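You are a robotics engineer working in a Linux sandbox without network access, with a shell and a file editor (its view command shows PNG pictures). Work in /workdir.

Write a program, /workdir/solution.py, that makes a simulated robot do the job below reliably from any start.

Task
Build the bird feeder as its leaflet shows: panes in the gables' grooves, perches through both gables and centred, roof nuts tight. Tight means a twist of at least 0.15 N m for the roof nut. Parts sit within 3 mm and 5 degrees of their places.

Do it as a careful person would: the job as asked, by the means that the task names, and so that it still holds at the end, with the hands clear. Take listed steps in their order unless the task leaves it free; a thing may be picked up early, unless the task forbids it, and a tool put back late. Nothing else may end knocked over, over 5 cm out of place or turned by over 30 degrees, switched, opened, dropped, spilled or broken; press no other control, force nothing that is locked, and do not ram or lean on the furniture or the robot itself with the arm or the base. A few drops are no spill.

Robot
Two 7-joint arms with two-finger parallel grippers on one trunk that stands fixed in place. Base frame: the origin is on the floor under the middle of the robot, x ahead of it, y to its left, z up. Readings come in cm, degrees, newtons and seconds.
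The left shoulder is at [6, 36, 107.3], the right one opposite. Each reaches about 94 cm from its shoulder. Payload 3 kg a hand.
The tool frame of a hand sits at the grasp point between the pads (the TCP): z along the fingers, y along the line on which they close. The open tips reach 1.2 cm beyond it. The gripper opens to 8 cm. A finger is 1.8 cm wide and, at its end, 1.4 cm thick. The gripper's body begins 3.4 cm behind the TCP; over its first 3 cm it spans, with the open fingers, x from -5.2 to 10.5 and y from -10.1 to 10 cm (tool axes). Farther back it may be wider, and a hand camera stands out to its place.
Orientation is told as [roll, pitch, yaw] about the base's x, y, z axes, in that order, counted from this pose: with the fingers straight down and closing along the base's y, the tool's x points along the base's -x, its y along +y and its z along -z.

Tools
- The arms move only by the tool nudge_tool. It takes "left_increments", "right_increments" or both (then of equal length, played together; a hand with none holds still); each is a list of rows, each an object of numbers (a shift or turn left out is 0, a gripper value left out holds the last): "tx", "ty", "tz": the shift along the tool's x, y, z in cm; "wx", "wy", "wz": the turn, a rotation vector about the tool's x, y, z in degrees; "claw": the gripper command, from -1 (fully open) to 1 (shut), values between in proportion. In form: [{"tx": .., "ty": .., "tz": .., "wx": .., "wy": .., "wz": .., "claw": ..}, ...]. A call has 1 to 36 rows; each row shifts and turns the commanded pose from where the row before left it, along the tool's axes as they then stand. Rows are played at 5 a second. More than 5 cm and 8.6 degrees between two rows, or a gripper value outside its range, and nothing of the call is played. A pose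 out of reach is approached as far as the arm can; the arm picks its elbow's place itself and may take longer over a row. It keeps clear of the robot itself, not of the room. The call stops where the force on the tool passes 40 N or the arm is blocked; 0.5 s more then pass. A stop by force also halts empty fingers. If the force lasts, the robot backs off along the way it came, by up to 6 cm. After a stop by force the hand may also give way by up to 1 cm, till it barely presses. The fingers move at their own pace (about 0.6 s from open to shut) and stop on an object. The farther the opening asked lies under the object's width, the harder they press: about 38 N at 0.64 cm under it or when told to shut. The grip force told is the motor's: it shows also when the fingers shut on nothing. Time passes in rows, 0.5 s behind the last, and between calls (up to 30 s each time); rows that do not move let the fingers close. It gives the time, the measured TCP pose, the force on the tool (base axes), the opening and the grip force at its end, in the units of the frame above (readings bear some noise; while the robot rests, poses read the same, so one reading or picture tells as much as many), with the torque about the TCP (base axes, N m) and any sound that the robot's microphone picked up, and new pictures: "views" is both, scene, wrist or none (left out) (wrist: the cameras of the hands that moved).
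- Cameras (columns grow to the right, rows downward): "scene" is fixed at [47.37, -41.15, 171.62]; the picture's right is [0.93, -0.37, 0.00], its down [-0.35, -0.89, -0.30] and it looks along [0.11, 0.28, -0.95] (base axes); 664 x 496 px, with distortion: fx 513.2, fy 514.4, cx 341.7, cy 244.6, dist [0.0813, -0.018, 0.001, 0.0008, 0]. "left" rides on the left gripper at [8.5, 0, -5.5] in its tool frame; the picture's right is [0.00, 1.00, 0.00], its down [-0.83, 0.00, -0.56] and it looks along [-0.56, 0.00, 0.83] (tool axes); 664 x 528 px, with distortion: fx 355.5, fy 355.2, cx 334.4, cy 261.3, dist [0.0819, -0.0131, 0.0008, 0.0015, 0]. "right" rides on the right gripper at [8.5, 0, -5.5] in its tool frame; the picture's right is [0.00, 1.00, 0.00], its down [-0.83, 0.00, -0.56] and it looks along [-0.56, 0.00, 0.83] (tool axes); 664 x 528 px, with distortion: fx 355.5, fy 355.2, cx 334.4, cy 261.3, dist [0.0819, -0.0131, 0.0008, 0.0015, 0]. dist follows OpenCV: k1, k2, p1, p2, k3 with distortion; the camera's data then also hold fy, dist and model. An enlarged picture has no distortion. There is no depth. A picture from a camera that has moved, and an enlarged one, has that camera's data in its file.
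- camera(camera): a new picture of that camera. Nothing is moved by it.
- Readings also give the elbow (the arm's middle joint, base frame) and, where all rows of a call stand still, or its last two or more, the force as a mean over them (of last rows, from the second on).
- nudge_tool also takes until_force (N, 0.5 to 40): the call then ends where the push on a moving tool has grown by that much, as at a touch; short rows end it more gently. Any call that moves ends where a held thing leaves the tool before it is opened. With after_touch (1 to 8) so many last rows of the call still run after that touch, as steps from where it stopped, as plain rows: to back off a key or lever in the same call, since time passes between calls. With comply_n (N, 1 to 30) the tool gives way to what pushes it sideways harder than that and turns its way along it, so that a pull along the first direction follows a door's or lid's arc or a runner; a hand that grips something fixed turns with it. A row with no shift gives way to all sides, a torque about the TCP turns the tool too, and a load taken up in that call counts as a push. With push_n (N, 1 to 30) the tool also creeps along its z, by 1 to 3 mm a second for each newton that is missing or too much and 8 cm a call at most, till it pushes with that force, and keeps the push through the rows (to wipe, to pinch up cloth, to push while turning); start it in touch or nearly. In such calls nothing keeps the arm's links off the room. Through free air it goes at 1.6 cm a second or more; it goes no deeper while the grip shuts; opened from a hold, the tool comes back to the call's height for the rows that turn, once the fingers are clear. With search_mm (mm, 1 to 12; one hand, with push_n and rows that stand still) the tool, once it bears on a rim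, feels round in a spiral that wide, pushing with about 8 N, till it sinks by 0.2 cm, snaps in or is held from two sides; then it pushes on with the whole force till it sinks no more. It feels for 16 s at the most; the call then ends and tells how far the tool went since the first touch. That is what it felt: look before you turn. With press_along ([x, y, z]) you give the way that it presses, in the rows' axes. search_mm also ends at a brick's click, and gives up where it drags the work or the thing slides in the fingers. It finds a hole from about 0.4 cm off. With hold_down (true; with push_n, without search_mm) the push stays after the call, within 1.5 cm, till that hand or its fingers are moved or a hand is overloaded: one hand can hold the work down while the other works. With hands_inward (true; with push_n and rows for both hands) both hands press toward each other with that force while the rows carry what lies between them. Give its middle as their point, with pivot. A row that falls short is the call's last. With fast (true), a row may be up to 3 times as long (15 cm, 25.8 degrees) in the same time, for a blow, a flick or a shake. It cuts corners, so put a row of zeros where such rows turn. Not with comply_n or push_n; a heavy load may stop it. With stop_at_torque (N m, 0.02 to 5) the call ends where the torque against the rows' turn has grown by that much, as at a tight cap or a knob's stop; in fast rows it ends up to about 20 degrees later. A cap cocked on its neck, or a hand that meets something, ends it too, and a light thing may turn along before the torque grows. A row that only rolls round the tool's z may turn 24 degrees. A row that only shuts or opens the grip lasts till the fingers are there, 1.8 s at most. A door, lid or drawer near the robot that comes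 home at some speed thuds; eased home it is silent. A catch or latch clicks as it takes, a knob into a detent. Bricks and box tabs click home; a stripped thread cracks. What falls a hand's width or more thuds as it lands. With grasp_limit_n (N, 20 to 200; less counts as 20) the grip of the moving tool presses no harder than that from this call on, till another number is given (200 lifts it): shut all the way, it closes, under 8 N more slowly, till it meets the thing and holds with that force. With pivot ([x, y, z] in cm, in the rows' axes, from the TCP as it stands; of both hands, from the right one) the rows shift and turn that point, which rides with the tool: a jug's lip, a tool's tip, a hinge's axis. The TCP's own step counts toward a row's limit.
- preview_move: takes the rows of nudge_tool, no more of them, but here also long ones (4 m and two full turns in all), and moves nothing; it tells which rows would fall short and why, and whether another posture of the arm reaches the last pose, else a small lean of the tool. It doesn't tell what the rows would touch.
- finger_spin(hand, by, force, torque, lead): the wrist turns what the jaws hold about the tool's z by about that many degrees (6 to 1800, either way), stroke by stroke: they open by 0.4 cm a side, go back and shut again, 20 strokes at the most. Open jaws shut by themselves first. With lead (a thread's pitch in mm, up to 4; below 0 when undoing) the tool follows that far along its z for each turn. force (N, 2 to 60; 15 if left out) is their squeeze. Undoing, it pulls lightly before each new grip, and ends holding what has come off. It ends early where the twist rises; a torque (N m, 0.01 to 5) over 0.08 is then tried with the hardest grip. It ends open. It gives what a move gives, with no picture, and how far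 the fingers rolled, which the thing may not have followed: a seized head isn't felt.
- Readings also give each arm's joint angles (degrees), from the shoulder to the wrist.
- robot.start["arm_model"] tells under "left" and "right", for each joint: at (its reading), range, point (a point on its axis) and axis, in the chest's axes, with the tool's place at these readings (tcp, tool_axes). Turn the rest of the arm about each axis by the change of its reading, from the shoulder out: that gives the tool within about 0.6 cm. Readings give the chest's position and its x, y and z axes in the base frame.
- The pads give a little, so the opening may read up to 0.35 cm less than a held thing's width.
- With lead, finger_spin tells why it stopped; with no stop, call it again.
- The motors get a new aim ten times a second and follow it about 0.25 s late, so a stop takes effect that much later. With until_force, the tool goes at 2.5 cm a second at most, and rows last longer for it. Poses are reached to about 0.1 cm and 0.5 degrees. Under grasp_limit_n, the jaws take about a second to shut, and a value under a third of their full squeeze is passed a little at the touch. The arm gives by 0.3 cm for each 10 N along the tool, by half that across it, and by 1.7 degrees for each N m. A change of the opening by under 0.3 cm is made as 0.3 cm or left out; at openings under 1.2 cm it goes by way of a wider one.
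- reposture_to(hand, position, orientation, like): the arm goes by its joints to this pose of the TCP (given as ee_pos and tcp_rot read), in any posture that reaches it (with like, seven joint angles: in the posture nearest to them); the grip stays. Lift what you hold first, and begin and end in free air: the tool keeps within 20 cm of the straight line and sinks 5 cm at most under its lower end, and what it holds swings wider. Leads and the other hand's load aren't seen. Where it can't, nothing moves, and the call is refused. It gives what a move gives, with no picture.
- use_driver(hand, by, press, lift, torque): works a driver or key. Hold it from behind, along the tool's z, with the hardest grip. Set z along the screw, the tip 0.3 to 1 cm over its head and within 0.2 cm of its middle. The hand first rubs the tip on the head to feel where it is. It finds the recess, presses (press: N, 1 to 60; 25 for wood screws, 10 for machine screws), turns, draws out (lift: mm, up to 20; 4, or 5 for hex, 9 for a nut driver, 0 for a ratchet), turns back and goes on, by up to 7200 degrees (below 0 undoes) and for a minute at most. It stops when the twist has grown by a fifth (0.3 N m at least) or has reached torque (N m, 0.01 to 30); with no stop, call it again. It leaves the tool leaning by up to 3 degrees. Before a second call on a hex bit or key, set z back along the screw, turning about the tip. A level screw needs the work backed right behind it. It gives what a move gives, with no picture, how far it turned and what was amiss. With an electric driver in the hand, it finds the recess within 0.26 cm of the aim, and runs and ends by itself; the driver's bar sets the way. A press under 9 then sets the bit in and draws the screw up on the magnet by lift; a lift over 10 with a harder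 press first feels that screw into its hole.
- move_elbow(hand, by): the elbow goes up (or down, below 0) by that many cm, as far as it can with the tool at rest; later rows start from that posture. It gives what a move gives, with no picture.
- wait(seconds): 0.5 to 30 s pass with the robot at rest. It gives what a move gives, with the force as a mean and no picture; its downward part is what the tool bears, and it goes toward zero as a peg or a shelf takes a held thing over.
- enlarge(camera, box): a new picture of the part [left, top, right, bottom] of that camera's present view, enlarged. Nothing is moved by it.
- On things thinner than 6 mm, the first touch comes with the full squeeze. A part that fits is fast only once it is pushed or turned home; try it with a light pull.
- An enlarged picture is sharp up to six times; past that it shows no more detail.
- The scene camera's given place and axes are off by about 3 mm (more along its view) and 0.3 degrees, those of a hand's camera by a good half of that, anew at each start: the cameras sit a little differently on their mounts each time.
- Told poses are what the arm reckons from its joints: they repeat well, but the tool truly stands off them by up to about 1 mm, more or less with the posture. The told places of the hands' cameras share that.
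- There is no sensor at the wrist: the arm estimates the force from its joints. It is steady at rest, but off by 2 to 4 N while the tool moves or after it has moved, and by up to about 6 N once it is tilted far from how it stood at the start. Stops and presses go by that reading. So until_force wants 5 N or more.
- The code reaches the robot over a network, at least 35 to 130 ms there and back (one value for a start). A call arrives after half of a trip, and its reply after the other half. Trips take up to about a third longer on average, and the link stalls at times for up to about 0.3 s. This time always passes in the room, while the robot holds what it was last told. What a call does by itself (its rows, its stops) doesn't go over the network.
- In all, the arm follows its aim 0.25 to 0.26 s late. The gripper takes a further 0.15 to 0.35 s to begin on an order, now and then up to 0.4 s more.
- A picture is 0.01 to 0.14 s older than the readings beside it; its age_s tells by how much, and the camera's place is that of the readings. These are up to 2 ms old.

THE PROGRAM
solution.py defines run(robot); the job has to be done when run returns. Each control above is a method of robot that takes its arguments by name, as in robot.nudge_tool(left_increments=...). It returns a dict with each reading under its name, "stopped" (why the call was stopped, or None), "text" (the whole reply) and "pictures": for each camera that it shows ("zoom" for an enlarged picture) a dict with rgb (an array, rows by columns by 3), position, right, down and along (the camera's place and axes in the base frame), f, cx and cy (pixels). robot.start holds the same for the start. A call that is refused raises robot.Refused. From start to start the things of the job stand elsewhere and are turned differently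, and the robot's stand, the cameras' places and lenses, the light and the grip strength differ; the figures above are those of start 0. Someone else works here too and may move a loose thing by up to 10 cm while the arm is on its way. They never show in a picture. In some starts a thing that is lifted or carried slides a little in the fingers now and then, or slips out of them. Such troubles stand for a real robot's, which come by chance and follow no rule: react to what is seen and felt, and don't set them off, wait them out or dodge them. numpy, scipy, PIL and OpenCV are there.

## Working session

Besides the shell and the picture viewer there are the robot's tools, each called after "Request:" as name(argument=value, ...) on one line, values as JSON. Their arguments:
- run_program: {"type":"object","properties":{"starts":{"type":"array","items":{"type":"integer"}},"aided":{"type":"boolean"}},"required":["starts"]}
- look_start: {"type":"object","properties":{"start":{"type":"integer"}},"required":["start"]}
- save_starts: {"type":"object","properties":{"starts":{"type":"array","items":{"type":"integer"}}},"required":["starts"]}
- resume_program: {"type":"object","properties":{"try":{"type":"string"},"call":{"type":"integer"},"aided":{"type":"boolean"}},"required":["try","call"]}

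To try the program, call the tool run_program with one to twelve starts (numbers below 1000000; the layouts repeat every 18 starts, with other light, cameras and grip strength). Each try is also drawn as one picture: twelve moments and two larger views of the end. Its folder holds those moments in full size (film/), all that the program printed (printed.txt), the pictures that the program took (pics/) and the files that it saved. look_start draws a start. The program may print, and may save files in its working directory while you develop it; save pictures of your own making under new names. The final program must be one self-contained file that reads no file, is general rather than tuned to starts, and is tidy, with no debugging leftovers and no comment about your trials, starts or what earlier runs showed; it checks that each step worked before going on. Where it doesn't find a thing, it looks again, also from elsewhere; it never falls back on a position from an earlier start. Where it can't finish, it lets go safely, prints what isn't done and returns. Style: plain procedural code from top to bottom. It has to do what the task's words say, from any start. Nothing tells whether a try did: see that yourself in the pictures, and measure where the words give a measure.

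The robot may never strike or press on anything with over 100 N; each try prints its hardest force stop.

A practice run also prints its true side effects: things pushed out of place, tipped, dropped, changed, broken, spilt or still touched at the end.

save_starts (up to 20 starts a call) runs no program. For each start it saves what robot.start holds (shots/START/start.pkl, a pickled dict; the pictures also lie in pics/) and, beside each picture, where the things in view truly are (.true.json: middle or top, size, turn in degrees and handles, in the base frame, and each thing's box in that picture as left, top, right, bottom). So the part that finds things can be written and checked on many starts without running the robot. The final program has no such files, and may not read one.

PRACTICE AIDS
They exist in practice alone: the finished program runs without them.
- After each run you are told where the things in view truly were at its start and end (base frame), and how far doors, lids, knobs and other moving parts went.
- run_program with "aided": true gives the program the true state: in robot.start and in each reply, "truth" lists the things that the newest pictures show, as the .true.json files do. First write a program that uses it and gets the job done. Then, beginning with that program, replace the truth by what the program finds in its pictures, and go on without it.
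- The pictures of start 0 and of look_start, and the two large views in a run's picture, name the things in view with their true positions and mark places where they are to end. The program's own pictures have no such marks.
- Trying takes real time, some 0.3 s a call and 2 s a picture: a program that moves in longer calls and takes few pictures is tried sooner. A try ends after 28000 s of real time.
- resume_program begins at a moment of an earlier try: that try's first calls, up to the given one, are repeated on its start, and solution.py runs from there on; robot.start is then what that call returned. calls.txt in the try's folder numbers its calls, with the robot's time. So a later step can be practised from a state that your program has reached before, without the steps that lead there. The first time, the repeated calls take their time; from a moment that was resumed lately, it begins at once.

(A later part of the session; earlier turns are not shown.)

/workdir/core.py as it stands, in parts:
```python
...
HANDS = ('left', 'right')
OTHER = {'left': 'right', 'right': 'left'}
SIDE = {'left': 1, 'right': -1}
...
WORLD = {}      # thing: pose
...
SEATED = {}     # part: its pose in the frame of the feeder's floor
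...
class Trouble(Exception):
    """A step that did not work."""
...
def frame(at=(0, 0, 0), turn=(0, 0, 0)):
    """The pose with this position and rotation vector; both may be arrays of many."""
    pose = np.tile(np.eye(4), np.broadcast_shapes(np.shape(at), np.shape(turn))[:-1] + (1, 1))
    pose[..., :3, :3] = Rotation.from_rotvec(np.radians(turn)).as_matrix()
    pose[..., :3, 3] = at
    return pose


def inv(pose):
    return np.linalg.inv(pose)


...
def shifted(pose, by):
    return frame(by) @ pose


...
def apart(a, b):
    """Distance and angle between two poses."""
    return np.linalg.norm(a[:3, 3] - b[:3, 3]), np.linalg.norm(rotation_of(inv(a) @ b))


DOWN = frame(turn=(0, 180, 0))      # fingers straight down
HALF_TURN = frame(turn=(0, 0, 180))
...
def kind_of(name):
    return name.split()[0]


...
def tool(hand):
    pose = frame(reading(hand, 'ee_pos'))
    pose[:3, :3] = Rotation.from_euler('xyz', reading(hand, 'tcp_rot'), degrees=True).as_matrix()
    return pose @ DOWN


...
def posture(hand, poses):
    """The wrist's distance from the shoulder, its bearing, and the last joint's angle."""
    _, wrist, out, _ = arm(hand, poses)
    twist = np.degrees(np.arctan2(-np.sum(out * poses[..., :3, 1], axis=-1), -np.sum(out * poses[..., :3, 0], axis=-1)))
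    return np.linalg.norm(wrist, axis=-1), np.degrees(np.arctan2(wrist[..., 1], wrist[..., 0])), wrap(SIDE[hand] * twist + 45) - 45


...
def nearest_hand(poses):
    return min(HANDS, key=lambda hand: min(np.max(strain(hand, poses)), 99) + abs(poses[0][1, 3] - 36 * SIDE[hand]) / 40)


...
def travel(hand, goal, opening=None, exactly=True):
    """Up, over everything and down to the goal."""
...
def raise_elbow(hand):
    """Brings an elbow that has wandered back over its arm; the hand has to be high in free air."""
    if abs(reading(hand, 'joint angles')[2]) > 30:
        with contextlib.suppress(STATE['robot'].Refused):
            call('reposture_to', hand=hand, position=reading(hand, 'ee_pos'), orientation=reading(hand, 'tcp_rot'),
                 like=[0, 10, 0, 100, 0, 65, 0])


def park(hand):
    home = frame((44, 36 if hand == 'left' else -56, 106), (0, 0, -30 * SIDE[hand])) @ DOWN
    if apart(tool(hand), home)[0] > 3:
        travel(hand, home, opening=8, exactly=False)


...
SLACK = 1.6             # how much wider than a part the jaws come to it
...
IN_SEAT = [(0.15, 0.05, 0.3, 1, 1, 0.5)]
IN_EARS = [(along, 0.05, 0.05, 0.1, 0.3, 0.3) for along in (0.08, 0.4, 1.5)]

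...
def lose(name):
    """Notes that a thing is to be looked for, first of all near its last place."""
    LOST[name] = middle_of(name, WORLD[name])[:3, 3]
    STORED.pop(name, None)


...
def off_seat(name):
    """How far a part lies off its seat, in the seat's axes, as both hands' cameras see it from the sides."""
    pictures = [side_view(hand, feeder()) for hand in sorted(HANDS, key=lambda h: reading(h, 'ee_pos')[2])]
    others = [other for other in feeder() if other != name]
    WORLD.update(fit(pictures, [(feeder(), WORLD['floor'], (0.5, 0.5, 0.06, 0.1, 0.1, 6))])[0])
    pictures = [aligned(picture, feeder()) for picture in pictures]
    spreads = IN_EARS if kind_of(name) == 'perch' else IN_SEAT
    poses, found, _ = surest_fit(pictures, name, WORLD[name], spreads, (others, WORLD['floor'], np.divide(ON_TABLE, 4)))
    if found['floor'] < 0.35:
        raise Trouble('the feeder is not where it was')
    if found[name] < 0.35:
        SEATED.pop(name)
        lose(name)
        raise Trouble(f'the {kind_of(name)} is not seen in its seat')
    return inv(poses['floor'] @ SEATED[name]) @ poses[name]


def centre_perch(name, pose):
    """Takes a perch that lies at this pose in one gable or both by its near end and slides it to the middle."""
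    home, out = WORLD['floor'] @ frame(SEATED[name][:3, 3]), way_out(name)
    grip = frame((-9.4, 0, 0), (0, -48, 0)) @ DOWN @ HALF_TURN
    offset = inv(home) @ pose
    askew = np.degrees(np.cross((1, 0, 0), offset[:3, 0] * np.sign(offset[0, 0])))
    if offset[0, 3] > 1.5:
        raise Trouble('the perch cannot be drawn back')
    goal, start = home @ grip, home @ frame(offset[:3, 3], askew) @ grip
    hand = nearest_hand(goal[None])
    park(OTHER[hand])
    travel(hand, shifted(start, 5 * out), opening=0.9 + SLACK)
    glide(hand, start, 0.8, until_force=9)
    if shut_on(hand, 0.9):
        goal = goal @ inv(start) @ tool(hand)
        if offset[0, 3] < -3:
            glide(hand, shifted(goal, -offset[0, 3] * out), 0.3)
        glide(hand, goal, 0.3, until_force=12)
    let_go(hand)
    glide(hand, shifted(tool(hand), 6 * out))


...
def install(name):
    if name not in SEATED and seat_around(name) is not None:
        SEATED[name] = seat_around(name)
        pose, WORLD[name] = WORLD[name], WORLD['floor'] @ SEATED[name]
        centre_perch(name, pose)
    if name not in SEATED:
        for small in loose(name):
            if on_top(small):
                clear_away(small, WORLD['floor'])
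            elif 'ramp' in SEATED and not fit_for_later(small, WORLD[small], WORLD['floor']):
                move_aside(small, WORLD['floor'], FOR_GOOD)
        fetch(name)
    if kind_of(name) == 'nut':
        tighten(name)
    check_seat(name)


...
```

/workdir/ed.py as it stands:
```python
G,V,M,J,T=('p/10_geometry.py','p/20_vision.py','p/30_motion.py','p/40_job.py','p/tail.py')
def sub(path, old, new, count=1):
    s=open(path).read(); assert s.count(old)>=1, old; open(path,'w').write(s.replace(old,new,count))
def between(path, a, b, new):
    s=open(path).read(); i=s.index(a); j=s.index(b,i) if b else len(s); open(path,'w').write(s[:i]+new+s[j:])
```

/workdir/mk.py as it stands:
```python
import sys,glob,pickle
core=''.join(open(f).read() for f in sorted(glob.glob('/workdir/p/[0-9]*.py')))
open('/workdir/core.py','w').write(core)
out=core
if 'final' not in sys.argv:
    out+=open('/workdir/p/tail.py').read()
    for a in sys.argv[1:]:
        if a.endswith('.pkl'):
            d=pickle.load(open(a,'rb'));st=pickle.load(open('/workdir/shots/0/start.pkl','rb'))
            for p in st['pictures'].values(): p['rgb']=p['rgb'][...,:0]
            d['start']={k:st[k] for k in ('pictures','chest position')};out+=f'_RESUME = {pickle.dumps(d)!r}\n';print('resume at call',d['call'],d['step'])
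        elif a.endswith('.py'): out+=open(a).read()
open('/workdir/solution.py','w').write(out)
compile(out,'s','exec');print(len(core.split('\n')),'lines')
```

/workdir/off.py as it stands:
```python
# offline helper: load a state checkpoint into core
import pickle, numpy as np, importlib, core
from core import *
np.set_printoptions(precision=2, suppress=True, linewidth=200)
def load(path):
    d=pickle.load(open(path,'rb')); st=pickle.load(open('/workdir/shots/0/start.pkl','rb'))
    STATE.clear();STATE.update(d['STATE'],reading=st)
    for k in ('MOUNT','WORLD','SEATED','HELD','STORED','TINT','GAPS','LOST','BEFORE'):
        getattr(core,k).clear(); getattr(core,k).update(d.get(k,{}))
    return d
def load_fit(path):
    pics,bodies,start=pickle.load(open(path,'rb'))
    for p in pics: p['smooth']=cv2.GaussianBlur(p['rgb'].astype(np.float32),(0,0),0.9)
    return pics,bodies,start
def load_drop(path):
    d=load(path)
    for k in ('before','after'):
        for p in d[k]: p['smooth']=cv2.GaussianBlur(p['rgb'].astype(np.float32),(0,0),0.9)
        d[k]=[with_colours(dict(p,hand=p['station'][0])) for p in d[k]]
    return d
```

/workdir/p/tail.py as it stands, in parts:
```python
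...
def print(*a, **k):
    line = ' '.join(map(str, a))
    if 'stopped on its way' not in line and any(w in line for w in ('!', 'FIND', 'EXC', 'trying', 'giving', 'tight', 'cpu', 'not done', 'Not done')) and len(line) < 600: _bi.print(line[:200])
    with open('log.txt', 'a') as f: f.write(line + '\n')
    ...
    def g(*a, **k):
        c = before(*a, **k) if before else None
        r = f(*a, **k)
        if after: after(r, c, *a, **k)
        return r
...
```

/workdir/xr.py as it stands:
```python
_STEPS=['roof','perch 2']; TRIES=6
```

```bash
cd /workdir; python - <<'E'
from ed import *
sub(J, '''    if found[name] < 0.35:
        SEATED.pop(name)
        lose(name)
        raise Trouble(f'the {kind_of(name)} is not seen in its seat')
    return inv(poses['floor'] @ SEATED[name]) @ poses[name]
''', '''    offset = inv(poses['floor'] @ SEATED[name]) @ poses[name]
    if found[name] < (0.55 if kind_of(name) == 'perch' else 0.35) or abs(offset[0, 3]) > 0.8:
        SEATED.pop(name)
        lose(name)
        raise Trouble(f'the {kind_of(name)} is not seen in its seat')
    return offset
''')
sub(J, "for along in (0.08, 0.4, 1.5)]", "for along in (0.08, 0.4)]")
sub(J, '''    hand = nearest_hand(goal[None])
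    park(OTHER[hand])
    travel(hand, shifted(start, 5 * out), opening=0.9 + SLACK)
''', '''    hand = min(HANDS, key=lambda hand: abs(goal[1, 3] - 36 * SIDE[hand]) + 99 * (posture(hand, start)[0] < 31))
    park(OTHER[hand])
    if apart(tool(hand), start)[0] > 12:
        park(hand)
        raise_elbow(hand)
    travel(hand, shifted(start, 5 * out), opening=0.9 + SLACK)
''')
sub(J, '''        pose, WORLD[name] = WORLD[name], WORLD['floor'] @ SEATED[name]
        centre_perch(name, pose)
''', '''        pose, WORLD[name] = WORLD[name], WORLD['floor'] @ SEATED[name]
        if apart(pose, WORLD[name])[0] < 0.17:
            return
        centre_perch(name, pose)
''')
E
python mk.py; cat > t28.py <<'E'
from off import *
import glob
for f in sorted(glob.glob('runs/0[2-4]*/state_roof.pkl')):
    try: d=load(f)
    except Exception as e: continue
    if 'perch 2' not in SEATED: continue
    out=[]
    for n in ('perch 1','perch 2'):
        home=WORLD['floor'] @ frame(SEATED[n][:3, 3]); g=home@frame((-12, 0, 0), (0, -48, 0)) @ DOWN @ HALF_TURN
        h=nearest_hand(g[None]); out.append((h,round(posture(h,g)[0],1)))
    print(f[5:16],WORLD['floor'][:2,3],out)
E
python t28.py
```

```text
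2043 lines
021_start38 [ 58.17 -12.03] [('right', np.float64(42.0)), ('right', np.float64(35.6))]
021_start41 [63.08 -8.1 ] [('right', np.float64(47.3)), ('right', np.float64(41.2))]
023_start47 [ 62.95 -17.06] [('right', np.float64(42.7)), ('right', np.float64(38.0))]
023_start53 [62.94 -9.9 ] [('right', np.float64(46.3)), ('right', np.float64(40.4))]
024_start58 [63.04 -9.9 ] [('right', np.float64(40.4)), ('right', np.float64(46.4))]
024_start65 [ 63.15 -16.99] [('right', np.float64(42.8)), ('right', np.float64(38.2))]
024_start71 [63.08 -9.89] [('right', np.float64(46.1)), ('right', np.float64(40.4))]
027_start71 [63.07 -9.89] [('right', np.float64(46.1)), ('right', np.float64(40.4))]
030_start72 [ 58.14 -11.88] [('right', np.float64(41.9)), ('right', np.float64(35.6))]
030_start80 [ 58.11 -14.07] [('right', np.float64(40.7)), ('right', np.float64(34.8))]
030_start82 [58.02 -4.98] [('left', np.float64(44.2)), ('right', np.float64(38.7))]
030_start88 [ 68.03 -12.06] [('right', np.float64(48.8)), ('right', np.float64(44.0))]
039_start91 [ 58.09 -11.58] [('right', np.float64(42.9)), ('right', np.float64(35.9))]
040_start92 [63.1  -8.94] [('right', np.float64(46.9)), ('right', np.float64(40.8))]
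040_start93 [ 58.22 -13.97] [('right', np.float64(41.0)), ('right', np.float64(34.9))]
042_start97 [ 58.48 -15.62] [('right', np.float64(39.1)), ('right', np.float64(34.6))]
042_start98 [ 57.99 -13.84] [('right', np.float64(40.7)), ('right', np.float64(34.7))]
045_start97 [ 58.55 -15.64] [('right', np.float64(39.2)), ('right', np.float64(34.7))]
```

```bash
cd /workdir; python - <<'E'
from ed import *
sub(J, "for along in (0.08, 0.4)]", "for along in (0.08, 0.4, 1.5)]")
E
python mk.py runs/042_start97/state_slip546.pkl xr.py
```

```text
resume at call 546 roof
2043 lines
```

Request:
resume_program(try="042_start97", call=546)

```text
start 97: the program ran to its end; ended at 1829 s after 71 calls; force stops 0; side effects: none; picture: runs/046_start97/film.png
truly, at the start (base frame, cm): feeder floor middle [70.8, -14.4, 82.3], turned -29.0 degrees; gable middle [74.7, 5.3, 80.6], turned -3.0 degrees; seed fence middle [56.1, 6.3, 76.2], turned -93.0 degrees; window pane middle [64.8, 5.8, 78.1], turned -93.0 degrees; perch middle [53.9, -37.8, 75.6], turned -90.0 degrees; gable middle [80.7, 5.0, 80.6], turned -3.0 degrees; seed fence middle [60.3, 6.1, 76.2], turned -93.0 degrees; window pane middle [69.3, 5.6, 78.1], turned -93.0 degrees; perch middle [58.1, -37.8, 75.6], turned -90.0 degrees; seed ramp middle [63.8, -35.6, 75.0], turned -91.0 degrees; roof middle [76.8, -39.2, 76.6], turned -91.0 degrees; hanger bar middle [53.8, -19.3, 76.0], turned -108.0 degrees; roof nut middle [64.7, 16.1, 74.9], turned -31.0 degrees; roof nut middle [49.6, -34.8, 74.9], turned -21.0 degrees; dowel rest middle [56.0, -37.8, 74.8], turned -90.0 degrees; apricot jam jar middle [58.5, -58.0, 77.3], turned -86.0 degrees
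truly, at the end (base frame, cm): feeder floor middle [58.6, -15.5, 82.3], turned 5.0 degrees; gable middle [65.3, -14.9, 80.8], turned 5.0 degrees; seed fence middle [58.9, -20.1, 76.4], turned -175.0 degrees; window pane middle [58.8, -18.0, 81.9], turned -175.0 degrees; perch middle [58.1, -9.0, 77.7], turned 6.0 degrees; gable middle [51.8, -16.1, 80.8], turned -175.0 degrees; seed fence middle [58.2, -10.9, 76.4], turned 5.0 degrees; window pane middle [58.3, -12.8, 81.9], turned -175.0 degrees; perch middle [59.2, -21.8, 77.7], turned 5.0 degrees; seed ramp middle [58.6, -15.5, 77.0], turned 5.0 degrees; roof middle [58.6, -15.4, 86.2], turned 5.0 degrees; hanger bar middle [75.0, 16.8, 76.0], turned 0.0 degrees; roof nut middle [64.7, 16.1, 74.9], turned -31.0 degrees; roof nut middle [49.6, -34.8, 74.9], turned -21.0 degrees; apricot jam jar middle [58.5, -58.0, 77.3], turned -86.0 degrees; strawberry jam jar middle [58.5, -66.7, 77.3], turned -96.0 degrees
[1625s c558] FIND roof [ 76.8  -39.16] -> (array([ 72.23, -31.18]), 122)
the perch is not seen in its seat; trying again
[1770s c603] FIND perch 2 [ 59.08 -21.81] -> (array([ 52.19, -22.36]), -174)
Not done []
cpu 85 end [1829s c617]
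```

```bash
cd /workdir; cp -r p src/p_0930; python mk.py
```

```text
2043 lines
```

Request:
run_program(starts=[99,100,101,102,103,104])

```text
start 99: the program ran to its end; ended at 1874 s after 837 calls; force stops 0; side effects: none; picture: runs/047_start99/film.png
truly, at the start (base frame, cm): feeder floor middle [74.4, -14.1, 82.3], turned -54.0 degrees; gable middle [74.6, 8.3, 80.6], turned 2.0 degrees; seed fence middle [56.0, 7.5, 76.2], turned -88.0 degrees; window pane middle [64.7, 7.9, 78.1], turned -88.0 degrees; perch middle [53.7, -40.9, 75.6], turned -91.0 degrees; gable middle [80.6, 8.5, 80.6], turned 2.0 degrees; seed fence middle [60.2, 7.7, 76.2], turned -88.0 degrees; window pane middle [69.2, 8.1, 78.1], turned -88.0 degrees; perch middle [57.9, -41.0, 75.6], turned -91.0 degrees; seed ramp middle [64.1, -36.8, 75.0], turned -92.0 degrees; roof middle [75.2, -38.0, 76.6], turned -90.0 degrees; hanger bar middle [55.0, -11.8, 76.0], turned 116.0 degrees; roof nut middle [61.1, -3.1, 74.9], turned 5.0 degrees; roof nut middle [55.2, -24.1, 74.9], turned -71.0 degrees; board rack middle [68.3, 8.0, 75.5], turned -88.0 degrees; dowel rest middle [55.8, -40.9, 74.8], turned -91.0 degrees
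truly, at the end (base frame, cm): feeder floor middle [58.5, -13.0, 82.3], turned -44.0 degrees; gable middle [63.4, -17.7, 80.8], turned -44.0 degrees; seed fence middle [55.3, -16.3, 76.4], turned 136.0 degrees; window pane middle [56.7, -14.9, 81.9], turned 136.0 degrees; perch middle [62.9, -8.3, 77.7], turned -44.0 degrees; gable middle [53.6, -8.3, 80.8], turned 136.0 degrees; seed fence middle [61.7, -9.7, 76.4], turned 136.0 degrees; window pane middle [60.3, -11.2, 81.9], turned 136.0 degrees; perch middle [54.1, -17.7, 77.7], turned -44.0 degrees; seed ramp middle [58.5, -13.1, 77.0], turned -44.0 degrees; roof middle [58.5, -13.0, 86.1], turned -44.0 degrees; hanger bar middle [58.5, -13.0, 90.8], turned 136.0 degrees; roof nut middle [61.7, -16.0, 90.5], turned -127.0 degrees; roof nut middle [55.4, -9.9, 90.5], turned -88.0 degrees; apricot jam jar middle [58.5, -58.0, 77.3], turned -86.0 degrees; strawberry jam jar middle [58.5, -66.7, 77.3], turned -96.0 degrees
the floor is not where it was put; trying again
[870s c331] ! pushes feeder
[1505s c635]   tight T-.------T-D16 40.6
[1755s c792]   tight .------T-T-D14 40.8
[1801s c815]   tight T-D10 40.8
cpu 289 end [1874s c837]

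start 100: the program ran to its end; ended at 1675 s after 767 calls; force stops 0; side effects: none; picture: runs/047_start100/film.png
truly, at the start (base frame, cm): feeder floor middle [76.8, -9.7, 82.3], turned -82.0 degrees; gable middle [72.8, 10.7, 80.6], turned -8.0 degrees; seed fence middle [54.3, 13.4, 76.2], turned -98.0 degrees; window pane middle [62.9, 12.2, 78.1], turned -98.0 degrees; perch middle [54.8, -37.9, 75.6], turned -110.0 degrees; gable middle [78.8, 9.9, 80.6], turned -8.0 degrees; seed fence middle [58.5, 12.8, 76.2], turned -98.0 degrees; window pane middle [67.5, 11.5, 78.1], turned -98.0 degrees; perch middle [58.7, -39.3, 75.6], turned -110.0 degrees; seed ramp middle [60.4, -19.0, 75.0], turned 88.0 degrees; roof middle [74.0, -32.0, 76.6], turned -82.0 degrees; hanger bar middle [54.5, -9.5, 76.0], turned -90.0 degrees; roof nut middle [66.6, -7.0, 74.9], turned -1.0 degrees; roof nut middle [55.2, -22.4, 74.9], turned -95.0 degrees; dowel rest middle [56.8, -38.6, 74.8], turned -110.0 degrees; board rack middle [66.6, 11.7, 75.5], turned -98.0 degrees
truly, at the end (base frame, cm): feeder floor middle [58.6, -4.0, 82.3], turned -43.0 degrees; gable middle [63.6, -8.6, 80.8], turned -43.0 degrees; seed fence middle [61.6, -0.6, 76.4], turned 137.0 degrees; window pane middle [56.8, -6.0, 81.9], turned 138.0 degrees; perch middle [63.0, 0.7, 77.7], turned -42.0 degrees; gable middle [53.6, 0.6, 80.8], turned 137.0 degrees; seed fence middle [55.5, -7.4, 76.4], turned 137.0 degrees; window pane middle [60.4, -2.1, 81.9], turned 137.0 degrees; perch middle [54.2, -8.7, 77.7], turned -43.0 degrees; seed ramp middle [58.6, -4.1, 77.0], turned 137.0 degrees; roof middle [58.6, -4.0, 86.1], turned -42.0 degrees; hanger bar middle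 [58.5, -4.0, 90.8], turned -42.0 degrees; roof nut middle [55.3, -1.1, 90.5], turned -62.0 degrees; roof nut middle [61.8, -7.0, 90.5], turned 168.0 degrees; apricot jam jar middle [58.5, -53.0, 77.3], turned -86.0 degrees; strawberry jam jar middle [58.5, -61.7, 77.3], turned -96.0 degrees
[1288s c547]   tight .------T-.D10 39.7
[1548s c714]   tight .------T-T-T-D14 39.7
[1603s c745]   tight TS.-D14 39.7
cpu 258 end [1674s c767]

start 101: the program ran to its end; ended at 2285 s after 975 calls; force stops 0; side effects: none; picture: runs/047_start101/film.png
truly, at the start (base frame, cm): feeder floor middle [79.1, -21.3, 82.3], turned -112.0 degrees; gable middle [75.8, -1.1, 80.6], turned 2.0 degrees; seed fence middle [57.1, -1.6, 76.2], turned -88.0 degrees; window pane middle [65.8, -1.4, 78.1], turned -88.0 degrees; perch middle [59.7, -43.9, 75.6], turned -96.0 degrees; gable middle [81.8, -1.0, 80.6], turned 2.0 degrees; seed fence middle [61.3, -1.5, 76.2], turned -88.0 degrees; window pane middle [70.4, -1.3, 78.1], turned -88.0 degrees; perch middle [63.8, -44.4, 75.6], turned -96.0 degrees; seed ramp middle [69.0, -43.0, 75.0], turned -90.0 degrees; roof middle [80.5, -46.0, 76.6], turned -95.0 degrees; hanger bar middle [60.7, -15.5, 76.0], turned -177.0 degrees; roof nut middle [59.7, -20.0, 74.9], turned 121.0 degrees; roof nut middle [58.9, -26.0, 74.9], turned -17.0 degrees; dowel rest middle [61.7, -44.1, 74.8], turned -96.0 degrees; board rack middle [69.4, -1.3, 75.5], turned -88.0 degrees
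truly, at the end (base frame, cm): feeder floor middle [63.5, -15.2, 82.3], turned 148.0 degrees; gable middle [69.2, -18.8, 80.8], turned -32.0 degrees; seed fence middle [61.0, -19.1, 76.4], turned 148.0 degrees; window pane middle [62.2, -17.4, 81.9], turned 148.0 degrees; perch middle [67.0, -9.8, 77.7], turned -32.0 degrees; gable middle [57.7, -11.5, 80.8], turned 148.0 degrees; seed fence middle [65.9, -11.3, 76.4], turned 148.0 degrees; window pane middle [64.9, -13.0, 81.9], turned 148.0 degrees; perch middle [60.1, -20.6, 77.7], turned -32.0 degrees; seed ramp middle [63.5, -15.3, 77.0], turned -32.0 degrees; roof middle [63.5, -15.2, 86.1], turned -32.0 degrees; hanger bar middle [63.5, -15.2, 90.8], turned 148.0 degrees; roof nut middle [67.2, -17.5, 90.5], turned -121.0 degrees; roof nut middle [59.7, -12.8, 90.5], turned -74.0 degrees; apricot jam jar middle [63.5, -63.0, 77.3], turned -86.0 degrees; dowel rest middle [61.7, -44.1, 74.8], turned -96.0 degrees
[4s c4] FIND nut 2 None -> None
the floor is not where it was put; trying again
the floor is not where it was put; trying again
the floor is not where it was put; trying again
the floor is not where it was put; trying again
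[322s c117] FIND nut 2 [ 58.89 -26.03] -> (array([ 58.79, -25.98]), -71)
the floor is not where it was put; trying again
[409s c139] FIND nut 2 [ 58.79 -25.98] -> (array([ 58.78, -25.97]), -163)
the floor is not where it was put; trying again
the floor is not where it was put; trying again
the floor is not where it was put; trying again
[717s c240] FIND nut 2 [ 59.45 -26.04] -> (array([ 58.79, -26.  ]), -166)
[1882s c757]   tight .------T-.------.---D11 27.8
[2122s c896]   tight .----SD4 27.8
[2206s c953]   tight .------T-.-----D14 27.8
cpu 432 end [2285s c975]

start 102: the program ran to its end; ended at 1666 s after 786 calls; force stops 0; side effects: none; picture: runs/047_start102/film.png
truly, at the start (base frame, cm): feeder floor middle [72.2, -15.9, 82.3], turned -9.0 degrees; gable middle [73.9, 2.3, 80.6], turned -3.0 degrees; seed fence middle [55.2, 3.3, 76.2], turned -93.0 degrees; window pane middle [63.9, 2.9, 78.1], turned -93.0 degrees; perch middle [54.7, -47.6, 75.6], turned -92.0 degrees; gable middle [79.9, 2.0, 80.6], turned -3.0 degrees; seed fence middle [59.4, 3.1, 76.2], turned -93.0 degrees; window pane middle [68.5, 2.6, 78.1], turned -93.0 degrees; perch middle [58.9, -47.8, 75.6], turned -92.0 degrees; seed ramp middle [64.6, -40.5, 75.0], turned -82.0 degrees; roof middle [76.5, -44.5, 76.6], turned -91.0 degrees; hanger bar middle [58.3, -21.8, 76.0], turned -69.0 degrees; roof nut middle [73.8, -26.0, 74.9], turned 59.0 degrees; roof nut middle [56.1, -32.3, 74.9], turned 178.0 degrees; dowel rest middle [56.8, -47.7, 74.8], turned -92.0 degrees; board rack middle [67.6, 2.7, 75.5], turned -93.0 degrees
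truly, at the end (base frame, cm): feeder floor middle [58.0, -15.1, 82.3], turned -11.0 degrees; gable middle [64.7, -16.3, 80.8], turned -11.0 degrees; seed fence middle [58.8, -10.6, 76.4], turned 169.0 degrees; window pane middle [57.6, -17.6, 81.9], turned 169.0 degrees; perch middle [59.2, -8.8, 77.7], turned -11.0 degrees; gable middle [51.3, -13.8, 80.8], turned 169.0 degrees; seed fence middle [57.1, -19.6, 76.4], turned 169.0 degrees; window pane middle [58.5, -12.5, 81.9], turned 169.0 degrees; perch middle [56.8, -21.4, 77.7], turned -11.0 degrees; seed ramp middle [58.0, -15.1, 77.0], turned -11.0 degrees; roof middle [58.1, -15.0, 86.1], turned -10.0 degrees; hanger bar middle [58.1, -15.0, 90.8], turned -10.0 degrees; roof nut middle [53.7, -14.3, 90.5], turned 48.0 degrees; roof nut middle [62.3, -15.9, 90.5], turned 133.0 degrees; apricot jam jar middle [58.5, -63.0, 77.3], turned -86.0 degrees; dowel rest middle [56.8, -47.7, 74.8], turned -92.0 degrees
[1304s c579]   tight .------T-T-T-T- 34.8
[1527s c717]   tight .-----D7 34.8
[1597s c764]   tight TST-T-T- 34.8
cpu 262 end [1666s c786]

start 103: the program ran to its end; ended at 1762 s after 776 calls; force stops 0; side effects: none; picture: runs/047_start103/film.png
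truly, at the start (base frame, cm): feeder floor middle [70.6, -8.7, 82.3], turned -96.0 degrees; gable middle [71.1, 14.3, 80.6], turned 1.0 degrees; seed fence middle [52.4, 13.9, 76.2], turned -89.0 degrees; window pane middle [61.1, 14.1, 78.1], turned -89.0 degrees; perch middle [53.6, -25.7, 75.6], turned -92.0 degrees; gable middle [77.1, 14.4, 80.6], turned 1.0 degrees; seed fence middle [56.6, 14.0, 76.2], turned -89.0 degrees; window pane middle [65.7, 14.2, 78.1], turned -89.0 degrees; perch middle [57.8, -25.9, 75.6], turned -92.0 degrees; seed ramp middle [63.5, -30.1, 75.0], turned -88.0 degrees; roof middle [75.4, -33.2, 76.6], turned -88.0 degrees; hanger bar middle [58.3, -3.2, 76.0], turned -68.0 degrees; roof nut middle [82.8, -11.4, 74.9], turned 65.0 degrees; roof nut middle [56.4, -12.2, 74.9], turned 157.0 degrees; board rack middle [64.7, 14.2, 75.5], turned -89.0 degrees; dowel rest middle [55.7, -25.8, 74.8], turned -92.0 degrees
truly, at the end (base frame, cm): feeder floor middle [57.9, -5.1, 82.3], turned -37.0 degrees; gable middle [63.3, -9.2, 80.8], turned -37.0 degrees; seed fence middle [60.6, -1.5, 76.4], turned 143.0 degrees; window pane middle [56.3, -7.1, 81.9], turned 143.0 degrees; perch middle [54.1, -10.3, 77.7], turned 143.0 degrees; gable middle [52.4, -1.0, 80.8], turned 142.0 degrees; seed fence middle [55.1, -8.8, 76.4], turned 143.0 degrees; window pane middle [59.5, -3.0, 81.9], turned 143.0 degrees; perch middle [61.8, 0.0, 77.7], turned 143.0 degrees; seed ramp middle [57.8, -5.1, 77.0], turned -38.0 degrees; roof middle [57.9, -5.1, 86.1], turned -37.0 degrees; hanger bar middle [57.9, -5.1, 90.8], turned -37.0 degrees; roof nut middle [54.4, -2.5, 90.5], turned 34.0 degrees; roof nut middle [61.4, -7.8, 90.5], turned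 121.0 degrees; apricot jam jar middle [58.5, -53.0, 77.3], turned -86.0 degrees; strawberry jam jar middle [58.5, -61.7, 77.3], turned -96.0 degrees
[802s c313]   ! off goal right [ 55.75 -29.92 101.99] [26. -2.  0.] 85.0 by [ 31.13 105.59] joints [113.  54. -60. 162.  -5. -32. -94.] pred [  43.   -0. -106.]
the perch is not seen in its seat; trying again
[813s c317]   ! off goal right [ 44. -56. 106.] [ 0. -0.  0.] 30.0 by [ 49.47 141.67] joints [112.  50. -61. 164.  -5. -33. -94.] pred [ 39. -28. -58.]
[860s c330] FIND perch 1 [ 57.92 -10.25] -> (array([ 55.6, -10.2]), 0)
[1413s c587]   tight .------D14 38.6
[1646s c731]   tight .------D6 38.8
[1695s c754]   tight T-D13 38.8
cpu 295 end [1762s c776]

start 104: the program ran to its end; ended at 1807 s after 801 calls; force stops 0; side effects: none; picture: runs/047_start104/film.png
truly, at the start (base frame, cm): feeder floor middle [72.5, -17.1, 82.3], turned 175.0 degrees; gable middle [72.5, 4.7, 80.6], turned 11.0 degrees; seed fence middle [54.2, 1.0, 76.2], turned -79.0 degrees; window pane middle [62.7, 2.7, 78.1], turned -79.0 degrees; perch middle [53.6, -46.8, 75.6], turned -83.0 degrees; gable middle [78.4, 5.8, 80.6], turned 11.0 degrees; seed fence middle [58.3, 1.8, 76.2], turned -79.0 degrees; window pane middle [67.2, 3.6, 78.1], turned -79.0 degrees; perch middle [57.8, -46.3, 75.6], turned -83.0 degrees; seed ramp middle [64.0, -43.0, 75.0], turned -90.0 degrees; roof middle [74.9, -48.2, 76.6], turned -89.0 degrees; hanger bar middle [55.8, -18.6, 76.0], turned -13.0 degrees; roof nut middle [59.6, -13.1, 74.9], turned 100.0 degrees; roof nut middle [71.1, -30.5, 74.9], turned -61.0 degrees; dowel rest middle [55.7, -46.5, 74.8], turned -83.0 degrees; board rack middle [66.3, 3.4, 75.5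], turned -79.0 degrees
truly, at the end (base frame, cm): feeder floor middle [58.0, -16.0, 82.3], turned 146.0 degrees; gable middle [63.7, -19.8, 80.8], turned -34.0 degrees; seed fence middle [55.5, -19.9, 76.4], turned 146.0 degrees; window pane middle [56.7, -18.1, 81.9], turned 146.0 degrees; perch middle [61.6, -10.7, 77.7], turned -34.0 degrees; gable middle [52.4, -12.2, 80.8], turned 146.0 degrees; perch middle [54.5, -21.4, 77.7], turned -34.0 degrees; seed ramp middle [58.1, -16.1, 77.0], turned -34.0 degrees; roof middle [58.1, -16.0, 86.1], turned -33.0 degrees; hanger bar middle [58.1, -16.0, 90.8], turned -33.0 degrees; roof nut middle [54.4, -13.6, 90.5], turned 40.0 degrees; roof nut middle [61.7, -18.5, 90.5], turned 148.0 degrees; apricot jam jar middle [58.5, -63.0, 77.3], turned -86.0 degrees; dowel rest middle [55.7, -46.5, 74.8], turned -83.0 degrees; strawberry jam jar middle [58.5, -71.7, 77.3], turned -96.0 degrees; damson jam jar middle [68.0, -63.0, 77.3], turned -87.0 degrees
the ramp had to be set up first; trying again
the perch is 2 mm and 0 degrees off its place; trying again
[1406s c596]   tight .------.----D5 27.8
[1638s c738]   tight .------D18 27.9
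[1686s c761]   tight T-D8 27.9
the perch is 2 mm and 0 degrees off its place; trying again
cpu 292 end [1807s c801]
```

```bash
cd /workdir; ls; wc -l p/*.py; ls runs | tail -20
```

```text
core.py
e.py
e1.py
ed.py
geo.py
geo2.py
lay.py
meas.py
mk.py
mont.py
mont2.py
o2.txt
off.py
p
pics
runs
shots
shots.py
solution.py
src
start0
t1.py
t10.py
t11.py
t12.py
t13.py
t14.py
t15.py
t16.py
t17.py
t18.py
t19.py
t2.py
t20.py
t21.py
t22.py
t23.py
t24.py
t25.py
t26.py
t27.py
t28.py
t3.py
t4.py
t5.py
t6.py
t7.py
t8.py
t9.py
t_find.py
v.jpg
x1.py
x2.py
x3.py
x4.py
x5.py
x6.py
xd.py
xh.py
xr.py
xs.py
   311 p/10_geometry.py
   372 p/20_vision.py
   242 p/30_motion.py
  1117 p/40_job.py
   146 p/tail.py
  2188 total
039_start93
040_start90
040_start92
040_start93
040_start94
041_start94
042_start95
042_start96
042_start97
042_start98
043_start95
044_start95
045_start97
046_start97
047_start100
047_start101
047_start102
047_start103
047_start104
047_start99
```

```bash
cd /workdir; cat p/10_geometry.py
```

```text
"""Builds the bird feeder of the leaflet.

Things are found by fitting their edges to the pictures of the hand cameras. One hand carries a part to
just before its seat, the other hand's camera measures it against the feeder, and it is slid home under a
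force limit and checked. Lengths are in cm, angles in degrees, poses are 4 x 4 matrices in the base frame.
"""
import contextlib
import itertools

import cv2
import numpy as np
from scipy.spatial import ConvexHull
from scipy.spatial.transform import Rotation

TABLE = 74.0
HANDS = ('left', 'right')
OTHER = {'left': 'right', 'right': 'left'}
SIDE = {'left': 1, 'right': -1}
RANDOM = np.random.default_rng(0)

STATE = {}      # the robot, its newest readings and what is known of the table
MOUNT = {}      # hand: correction of its camera's pose
TINT = {}       # hand: the table's colour in its camera
BEFORE = {}     # place of an overview: its picture from when all things were last found
WORLD = {}      # thing: pose
HELD = {}       # hand: (thing, its pose in the tool frame)
LOST = {}       # part that slipped from the fingers, or was disturbed: where it was at that moment
MISSED = {}     # part: the poses of the tool at which it could not be gripped
GAPS = {}       # hand: the least and the greatest opening at which it holds what it should
SEATED = {}     # part: its pose in the frame of the feeder's floor
STORED = {}     # part that rides on a thing but is not seated: (that thing, its pose in that thing's frame)


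class Trouble(Exception):
    """A step that did not work."""


# ---------------------------------------------------------------- geometry

def frame(at=(0, 0, 0), turn=(0, 0, 0)):
    """The pose with this position and rotation vector; both may be arrays of many."""
    pose = np.tile(np.eye(4), np.broadcast_shapes(np.shape(at), np.shape(turn))[:-1] + (1, 1))
    pose[..., :3, :3] = Rotation.from_rotvec(np.radians(turn)).as_matrix()
    pose[..., :3, 3] = at
    return pose


def inv(pose):
    return np.linalg.inv(pose)


def carry(pose, points):
    return points @ np.swapaxes(pose[..., :3, :3], -1, -2) + pose[..., None, :3, 3]


def unit(vectors):
    return vectors / (np.linalg.norm(vectors, axis=-1, keepdims=True) + 1e-12)


def rotation_of(pose):
    return np.degrees(Rotation.from_matrix(pose[:3, :3]).as_rotvec())


def yaw_of(pose):
    return np.degrees(np.arctan2(pose[1, 0], pose[0, 0]))


def wrap(angle):
    return (angle + 180) % 360 - 180


def shifted(pose, by):
    return frame(by) @ pose


def raised(pose, by):
    return shifted(pose, (0, 0, by))


def apart(a, b):
    """Distance and angle between two poses."""
    return np.linalg.norm(a[:3, 3] - b[:3, 3]), np.linalg.norm(rotation_of(inv(a) @ b))


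DOWN = frame(turn=(0, 180, 0))      # fingers straight down
HALF_TURN = frame(turn=(0, 0, 180))


# ---------------------------------------------------------------- shapes
# An edge sample is a row of: point, direction, and the signed radius by which a round thing's outline
# stands off its axis. A solid is the list of corners of a convex piece.

def line(a, b, radius=0.0, end_radius=None):
    a, b = np.array(a, float), np.array(b, float)
    count = max(3, int(np.linalg.norm(b - a) / 0.35))
    part = (np.arange(count)[:, None] + 1) / (count + 1)
    radii = radius + part * (0 if end_radius is None else end_radius - radius)
    return np.hstack([a + (b - a) * part, np.tile(unit(b - a), (count, 1)), radii])


def outline(corners):
    return np.vstack([line(a, b) for a, b in zip(corners, corners[1:] + corners[:1])])


def oblong(x0, x1, y0, y1, z):
    return outline([(x0, y0, z), (x1, y0, z), (x1, y1, z), (x0, y1, z)])


def ring(centre, axis, radius, count=20):
    angle = np.linspace(0, 2 * np.pi, count, endpoint=False)[:, None]
    u, v = np.eye(3)[(axis + 1) % 3], np.eye(3)[(axis + 2) % 3]
    return np.hstack([centre + radius * (np.cos(angle) * u + np.sin(angle) * v),
                      np.cos(angle) * v - np.sin(angle) * u, 0 * angle])


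def round_sides(a, b, radius, end_radius=None):
    end_radius = radius if end_radius is None else end_radius
    return np.vstack([line(a, b, radius, end_radius), line(a, b, -radius, -end_radius)])


def cylinder(a, b, radius):
    axis = int(np.argmax(np.abs(np.subtract(b, a))))
    return np.vstack([ring(a, axis, radius, 10)[:, :3], ring(b, axis, radius, 10)[:, :3]])


def prism(profile, axis, half):
    """The corners of a profile that is drawn out along an axis, one face after the other."""
    return np.array([np.insert(np.array(p, float), axis, end) for end in (-half, half) for p in profile])


def block(x0, x1, y0, y1, z0, z1):
    return prism([(y0, z0), (y1, z0), (y1, z1), (y0, z1)], 0, (x1 - x0) / 2) + ((x0 + x1) / 2, 0, 0)


def prism_edges(corners):
    near, far = (list(face) for face in np.split(corners, 2))
    return np.vstack([outline(near), outline(far)] + [line(a, b) for a, b in zip(near, far)])


def mirrored(half):
    return half + [(-a, b) for a, b in half[::-1]]


def surface(corners, step=0.6):
    """Points all over a convex solid."""
    points = []
    for a, b, c in corners[ConvexHull(corners).simplices]:
        count = int(max(np.linalg.norm(b - a), np.linalg.norm(c - a), np.linalg.norm(c - b)) / step * 2) + 1
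        i, j = np.triu_indices(count + 1)
        points.append(a + np.outer(i, b - a) / count + np.outer(count - j, c - a) / count)
    points = np.vstack(points)
    return np.vstack([corners, points[np.unique(np.round(points / step), axis=0, return_index=True)[1]]])


def faces(corners):
    """The planes that bound a convex solid."""
    return np.unique(np.round(ConvexHull(corners).equations, 5), axis=0)


def shape(edges, solids):
    corners = np.vstack(solids)
    return {'edges': np.vstack(edges), 'corners': corners, 'middle': (corners.min(axis=0) + corners.max(axis=0)) / 2,
            'faces': [faces(s) for s in solids], 'hull': faces(corners),
            'cloud': np.vstack([surface(s) for s in solids])}


def floor_shape():
    solids = [block(-8.5, 8.5, -5.7, 5.7, 0, 2)]
    edges = [prism_edges(solids[0])]
    for s in (-1, 1):
        edges += [oblong(6.15 * s, 7.45 * s, -4.05, 4.05, 2), oblong(-5.55, 5.55, 4.25 * s, 4.95 * s, 2),
                  round_sides((ROD_X * s, 0, 2), (ROD_X * s, 0, ROD_TOP - 0.1), 0.3),
                  ring((ROD_X * s, 0, ROD_TOP), 2, 0.2, 10)]
        solids.append(cylinder((ROD_X * s, 0, 2), (ROD_X * s, 0, ROD_TOP - 0.1), 0.29))
    return shape(edges, solids)


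def ramp_shape():
    solid = prism(mirrored([(1.7, 0), (1.7, 1), (0.6, 2)]), 0, 6)
    return shape([prism_edges(solid)] + [ring((x, 0, 2), 2, 0.38) for x in (-ROD_X, ROD_X)], [solid])


def fence_shape():
    solid = block(-5.5, 5.5, -0.3, 0.3, 0.08, 3.2)
    return shape([prism_edges(solid)], [solid])


def gable_shape():
    ear = [(5.2, 1.1), (7, 1.5), (7.5, 2.1), (7.5, 3.7), (7, 4.3), (5.2, 4.7)]
    edges = [prism_edges(prism(mirrored([(4, 0.08), (4, 1.1)] + ear + [(5.2, 9.55), (0.8, 11.9)]), 1, 0.6))]
    solids = [prism(mirrored([(5.2, 1.1), (5.2, 9.55), (0.8, 11.9)]), 1, 0.6), block(-4, 4, -0.6, 0.6, 0.08, 1.1)]
    for s in (-1, 1):
        solids.append(prism([(s * x, z) for x, z in ear], 1, 0.6))
        edges += [ring((6.4 * s, y, 2.9), 1, 0.53) for y in (-0.6, 0.6)]
        edges += [line((x * s, 0.6, 3.5), (x * s, 0.6, 10)) for x in (2.4, 2.8)]
    return shape(edges, solids)


def pane_shape():
    solid = prism(mirrored([(6.4, 0), (6.6, 0.28), (6.6, 7)]), 1, 0.15)
    stripes = [line((-5.8, y, z), (5.8, y, z))[::2] for y in (-0.16, 0.16) for z in (5.9, 6.23)]
    return shape([prism_edges(solid)] + stripes, [solid])


def perch_shape():
    edges = [round_sides((-9, 0, 0), (9, 0, 0), 0.45)]
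    solid = [cylinder((-9, 0, 0), (9, 0, 0), 0.44), cylinder((-9.5, 0, 0), (9.5, 0, 0), 0.29)]
    for s in (-1, 1):
        edges += [round_sides((9 * s, 0, 0), (9.5 * s, 0, 0), 0.45, 0.3), ring((9.5 * s, 0, 0), 0, 0.3)]
    return shape(edges, [np.vstack(solid)])


def roof_shape():
    half = [(0.9, 3.17), (7.06, 0), (7.38, 0.48), (0.9, 3.96), (0.9, 5.2)]
    solids = [block(-9.5, 9.5, -0.9, 0.9, 3.17, 5.2)]
    solids += [prism([(s * y, z) for y, z in half[:4]], 0, 9.5) for s in (-1, 1)]
    holes = [ring((x, 0, 5.2), 2, 0.38) for x in (-ROD_X, ROD_X)]
    return shape([prism_edges(prism(mirrored(half), 0, 9.5))] + holes, solids)


def bar_shape():
    solids = [block(-5.5, 5.5, -0.8, 0.8, 0, 0.8), cylinder((-1.1, 0, 3.7), (1.1, 0, 3.7), 0.3)]
    edges = [prism_edges(solids[0])]
    for s in (-1, 1):
        edges += [ring((ROD_X * s, 0, 0.8), 2, 0.39), round_sides((1.1 * s, 0, 0.9), (1.1 * s, 0, 2.8), 0.3)]
        solids.append(cylinder((1.1 * s, 0, 0.8), (1.1 * s, 0, 3.7), 0.29))
    return shape(edges, solids)


def nut_shape():
    edges = [ring((0, 0, 1.9), 2, 1.05, 48), ring((0, 0, 1.9), 2, 0.335), ring((0, 0, 0.6), 2, 1.1, 24),
             ring((0, 0, 0), 2, 0.73), round_sides((0, 0, 0.6), (0, 0, 1.8), 1.1),
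             round_sides((0, 0, 0), (0, 0, 0.6), 0.73)]
    return shape(edges, [cylinder((0, 0, 0.6), (0, 0, 1.9), 1.08), cylinder((0, 0, 0), (0, 0, 0.6), 0.72)])


def rack_shape():
    solids = [block(-13.95, 13.95, -6, 6, 0, 0.6)]
    edges = [prism_edges(solids[0])]
    for (name, x), s in itertools.product(RACK_SLOTS.items(), (-1, 1)):
        half, top = {'fence': (0.37, 1.7), 'pane': (0.2, 3.1), 'gable': (0.68, 1.7)}[name.split()[0]]
        solids.append(block(x + s * half, x + s * (half + 0.55), -3.52, 3.52, 0.6, top))
        edges.append(oblong(x + s * half, x + s * (half + 0.55), -3.52, 3.52, top)[::2])
    return shape(edges, solids)


def rest_shape():
    solids = [block(x - 0.6, x + 0.6, y0, y1, 0, 1.7) for x in (-6, 6)
              for y0, y1 in ((-3.4, -2.6), (-1.6, 1.6), (2.6, 3.4))] + [block(-5.4, 5.4, -0.6, 0.6, 0, 0.5)]
    return shape([prism_edges(s) for s in solids], solids)


ROD_X, ROD_TOP = 4.4, 16.57
RACK_SLOTS = {'fence 1': -12.42, 'fence 2': -8.22, 'pane 1': -3.71, 'pane 2': 0.92, 'gable 1': 6.36, 'gable 2': 12.3}
SHAPES = {'floor': floor_shape(), 'ramp': ramp_shape(), 'fence': fence_shape(), 'gable': gable_shape(),
          'pane': pane_shape(), 'perch': perch_shape(), 'roof': roof_shape(), 'bar': bar_shape(),
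          'nut': nut_shape(), 'rack': rack_shape(), 'rest': rest_shape()}


def kind_of(name):
    return name.split()[0]


def shape_of(name):
    return SHAPES[kind_of(name)]


def middle_of(name, pose):
    """A level frame at the middle of a thing."""
    return frame(carry(pose, shape_of(name)['middle'][None])[..., 0, :])


def lowest(name, pose):
    return carry(pose, shape_of(name)['corners'])[..., 2].min(axis=-1) - TABLE


def at_rest(name, pose):
    """The pose with a round part turned to keep its y level, and laid on the table exactly if it nearly lies there."""
    axis = {'perch': 0, 'nut': 2}.get(kind_of(name))
    if axis is not None and abs(pose[2, axis]) < 0.97:
        spin = np.arctan2(-pose[2, 1], pose[2, 2]) if axis == 0 else np.arctan2(pose[2, 1], pose[2, 0])
        pose = pose @ frame(turn=np.degrees(spin) * np.eye(3)[axis])
    down = min(shape_of(name)['hull'][:, :3] @ pose[:3, :3].T, key=lambda normal: normal[2])
    pivot = middle_of(name, pose)
    level = pivot @ frame(turn=np.degrees(np.cross(down, (0, 0, -1)))) @ inv(pivot) @ pose
    near = apart(pose, level)[1] < (8 if kind_of(name) == 'nut' else 1.8) and abs(lowest(name, level)) < 0.25
    return raised(level, -lowest(name, level)) if near else pose


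def hand_boxes(opening):
    """The hand as boxes (x0, x1, y0, y1, z0, z1) in the tool frame: fingers, body, wrist, then the camera."""
    y = opening / 2
    return np.array([(-0.9, 0.9, y, y + 1.45, -0.9, 1.2), (-0.9, 0.9, -y - 1.45, -y, -0.9, 1.2),
                     (-1.1, 1.1, y + 0.5, y + 2.7, -3.4, -0.9), (-1.1, 1.1, -y - 2.7, -y - 0.5, -3.4, -0.9),
                     (-1.8, 1.8, -9.75, 9.75, -3.9, -3.4), (-1.9, 1.9, -10.3, 10.3, -5.5, -3.9),
                     (-2.3, 2.3, -10.3, 10.3, -7.5, -5.5), (-3.2, 3.2, -10.3, 10.3, -15, -7.5),
                     (-4.5, 4.5, -3.2, 3.2, -24, -10.3), (-5.2, -2.9, -1.6, 1.6, -8.2, -4.6),
                     (3, 7.6, -0.5, 0.5, -9.5, -6.6), (7.5, 10.7, -1.2, 1.2, -8.4, -5)])


ARM_RADIUS = 6.5
CAMERA_AT = np.array([8.5, 0, -5.5])
CAMERA_TILT = 34.2


def hand_points(opening, step):
    return np.vstack([surface(block(*box), step) for box in hand_boxes(opening)])


HAND_POINTS = np.vstack([hand_points(1, 1.4), hand_points(8, 1.4)])
```

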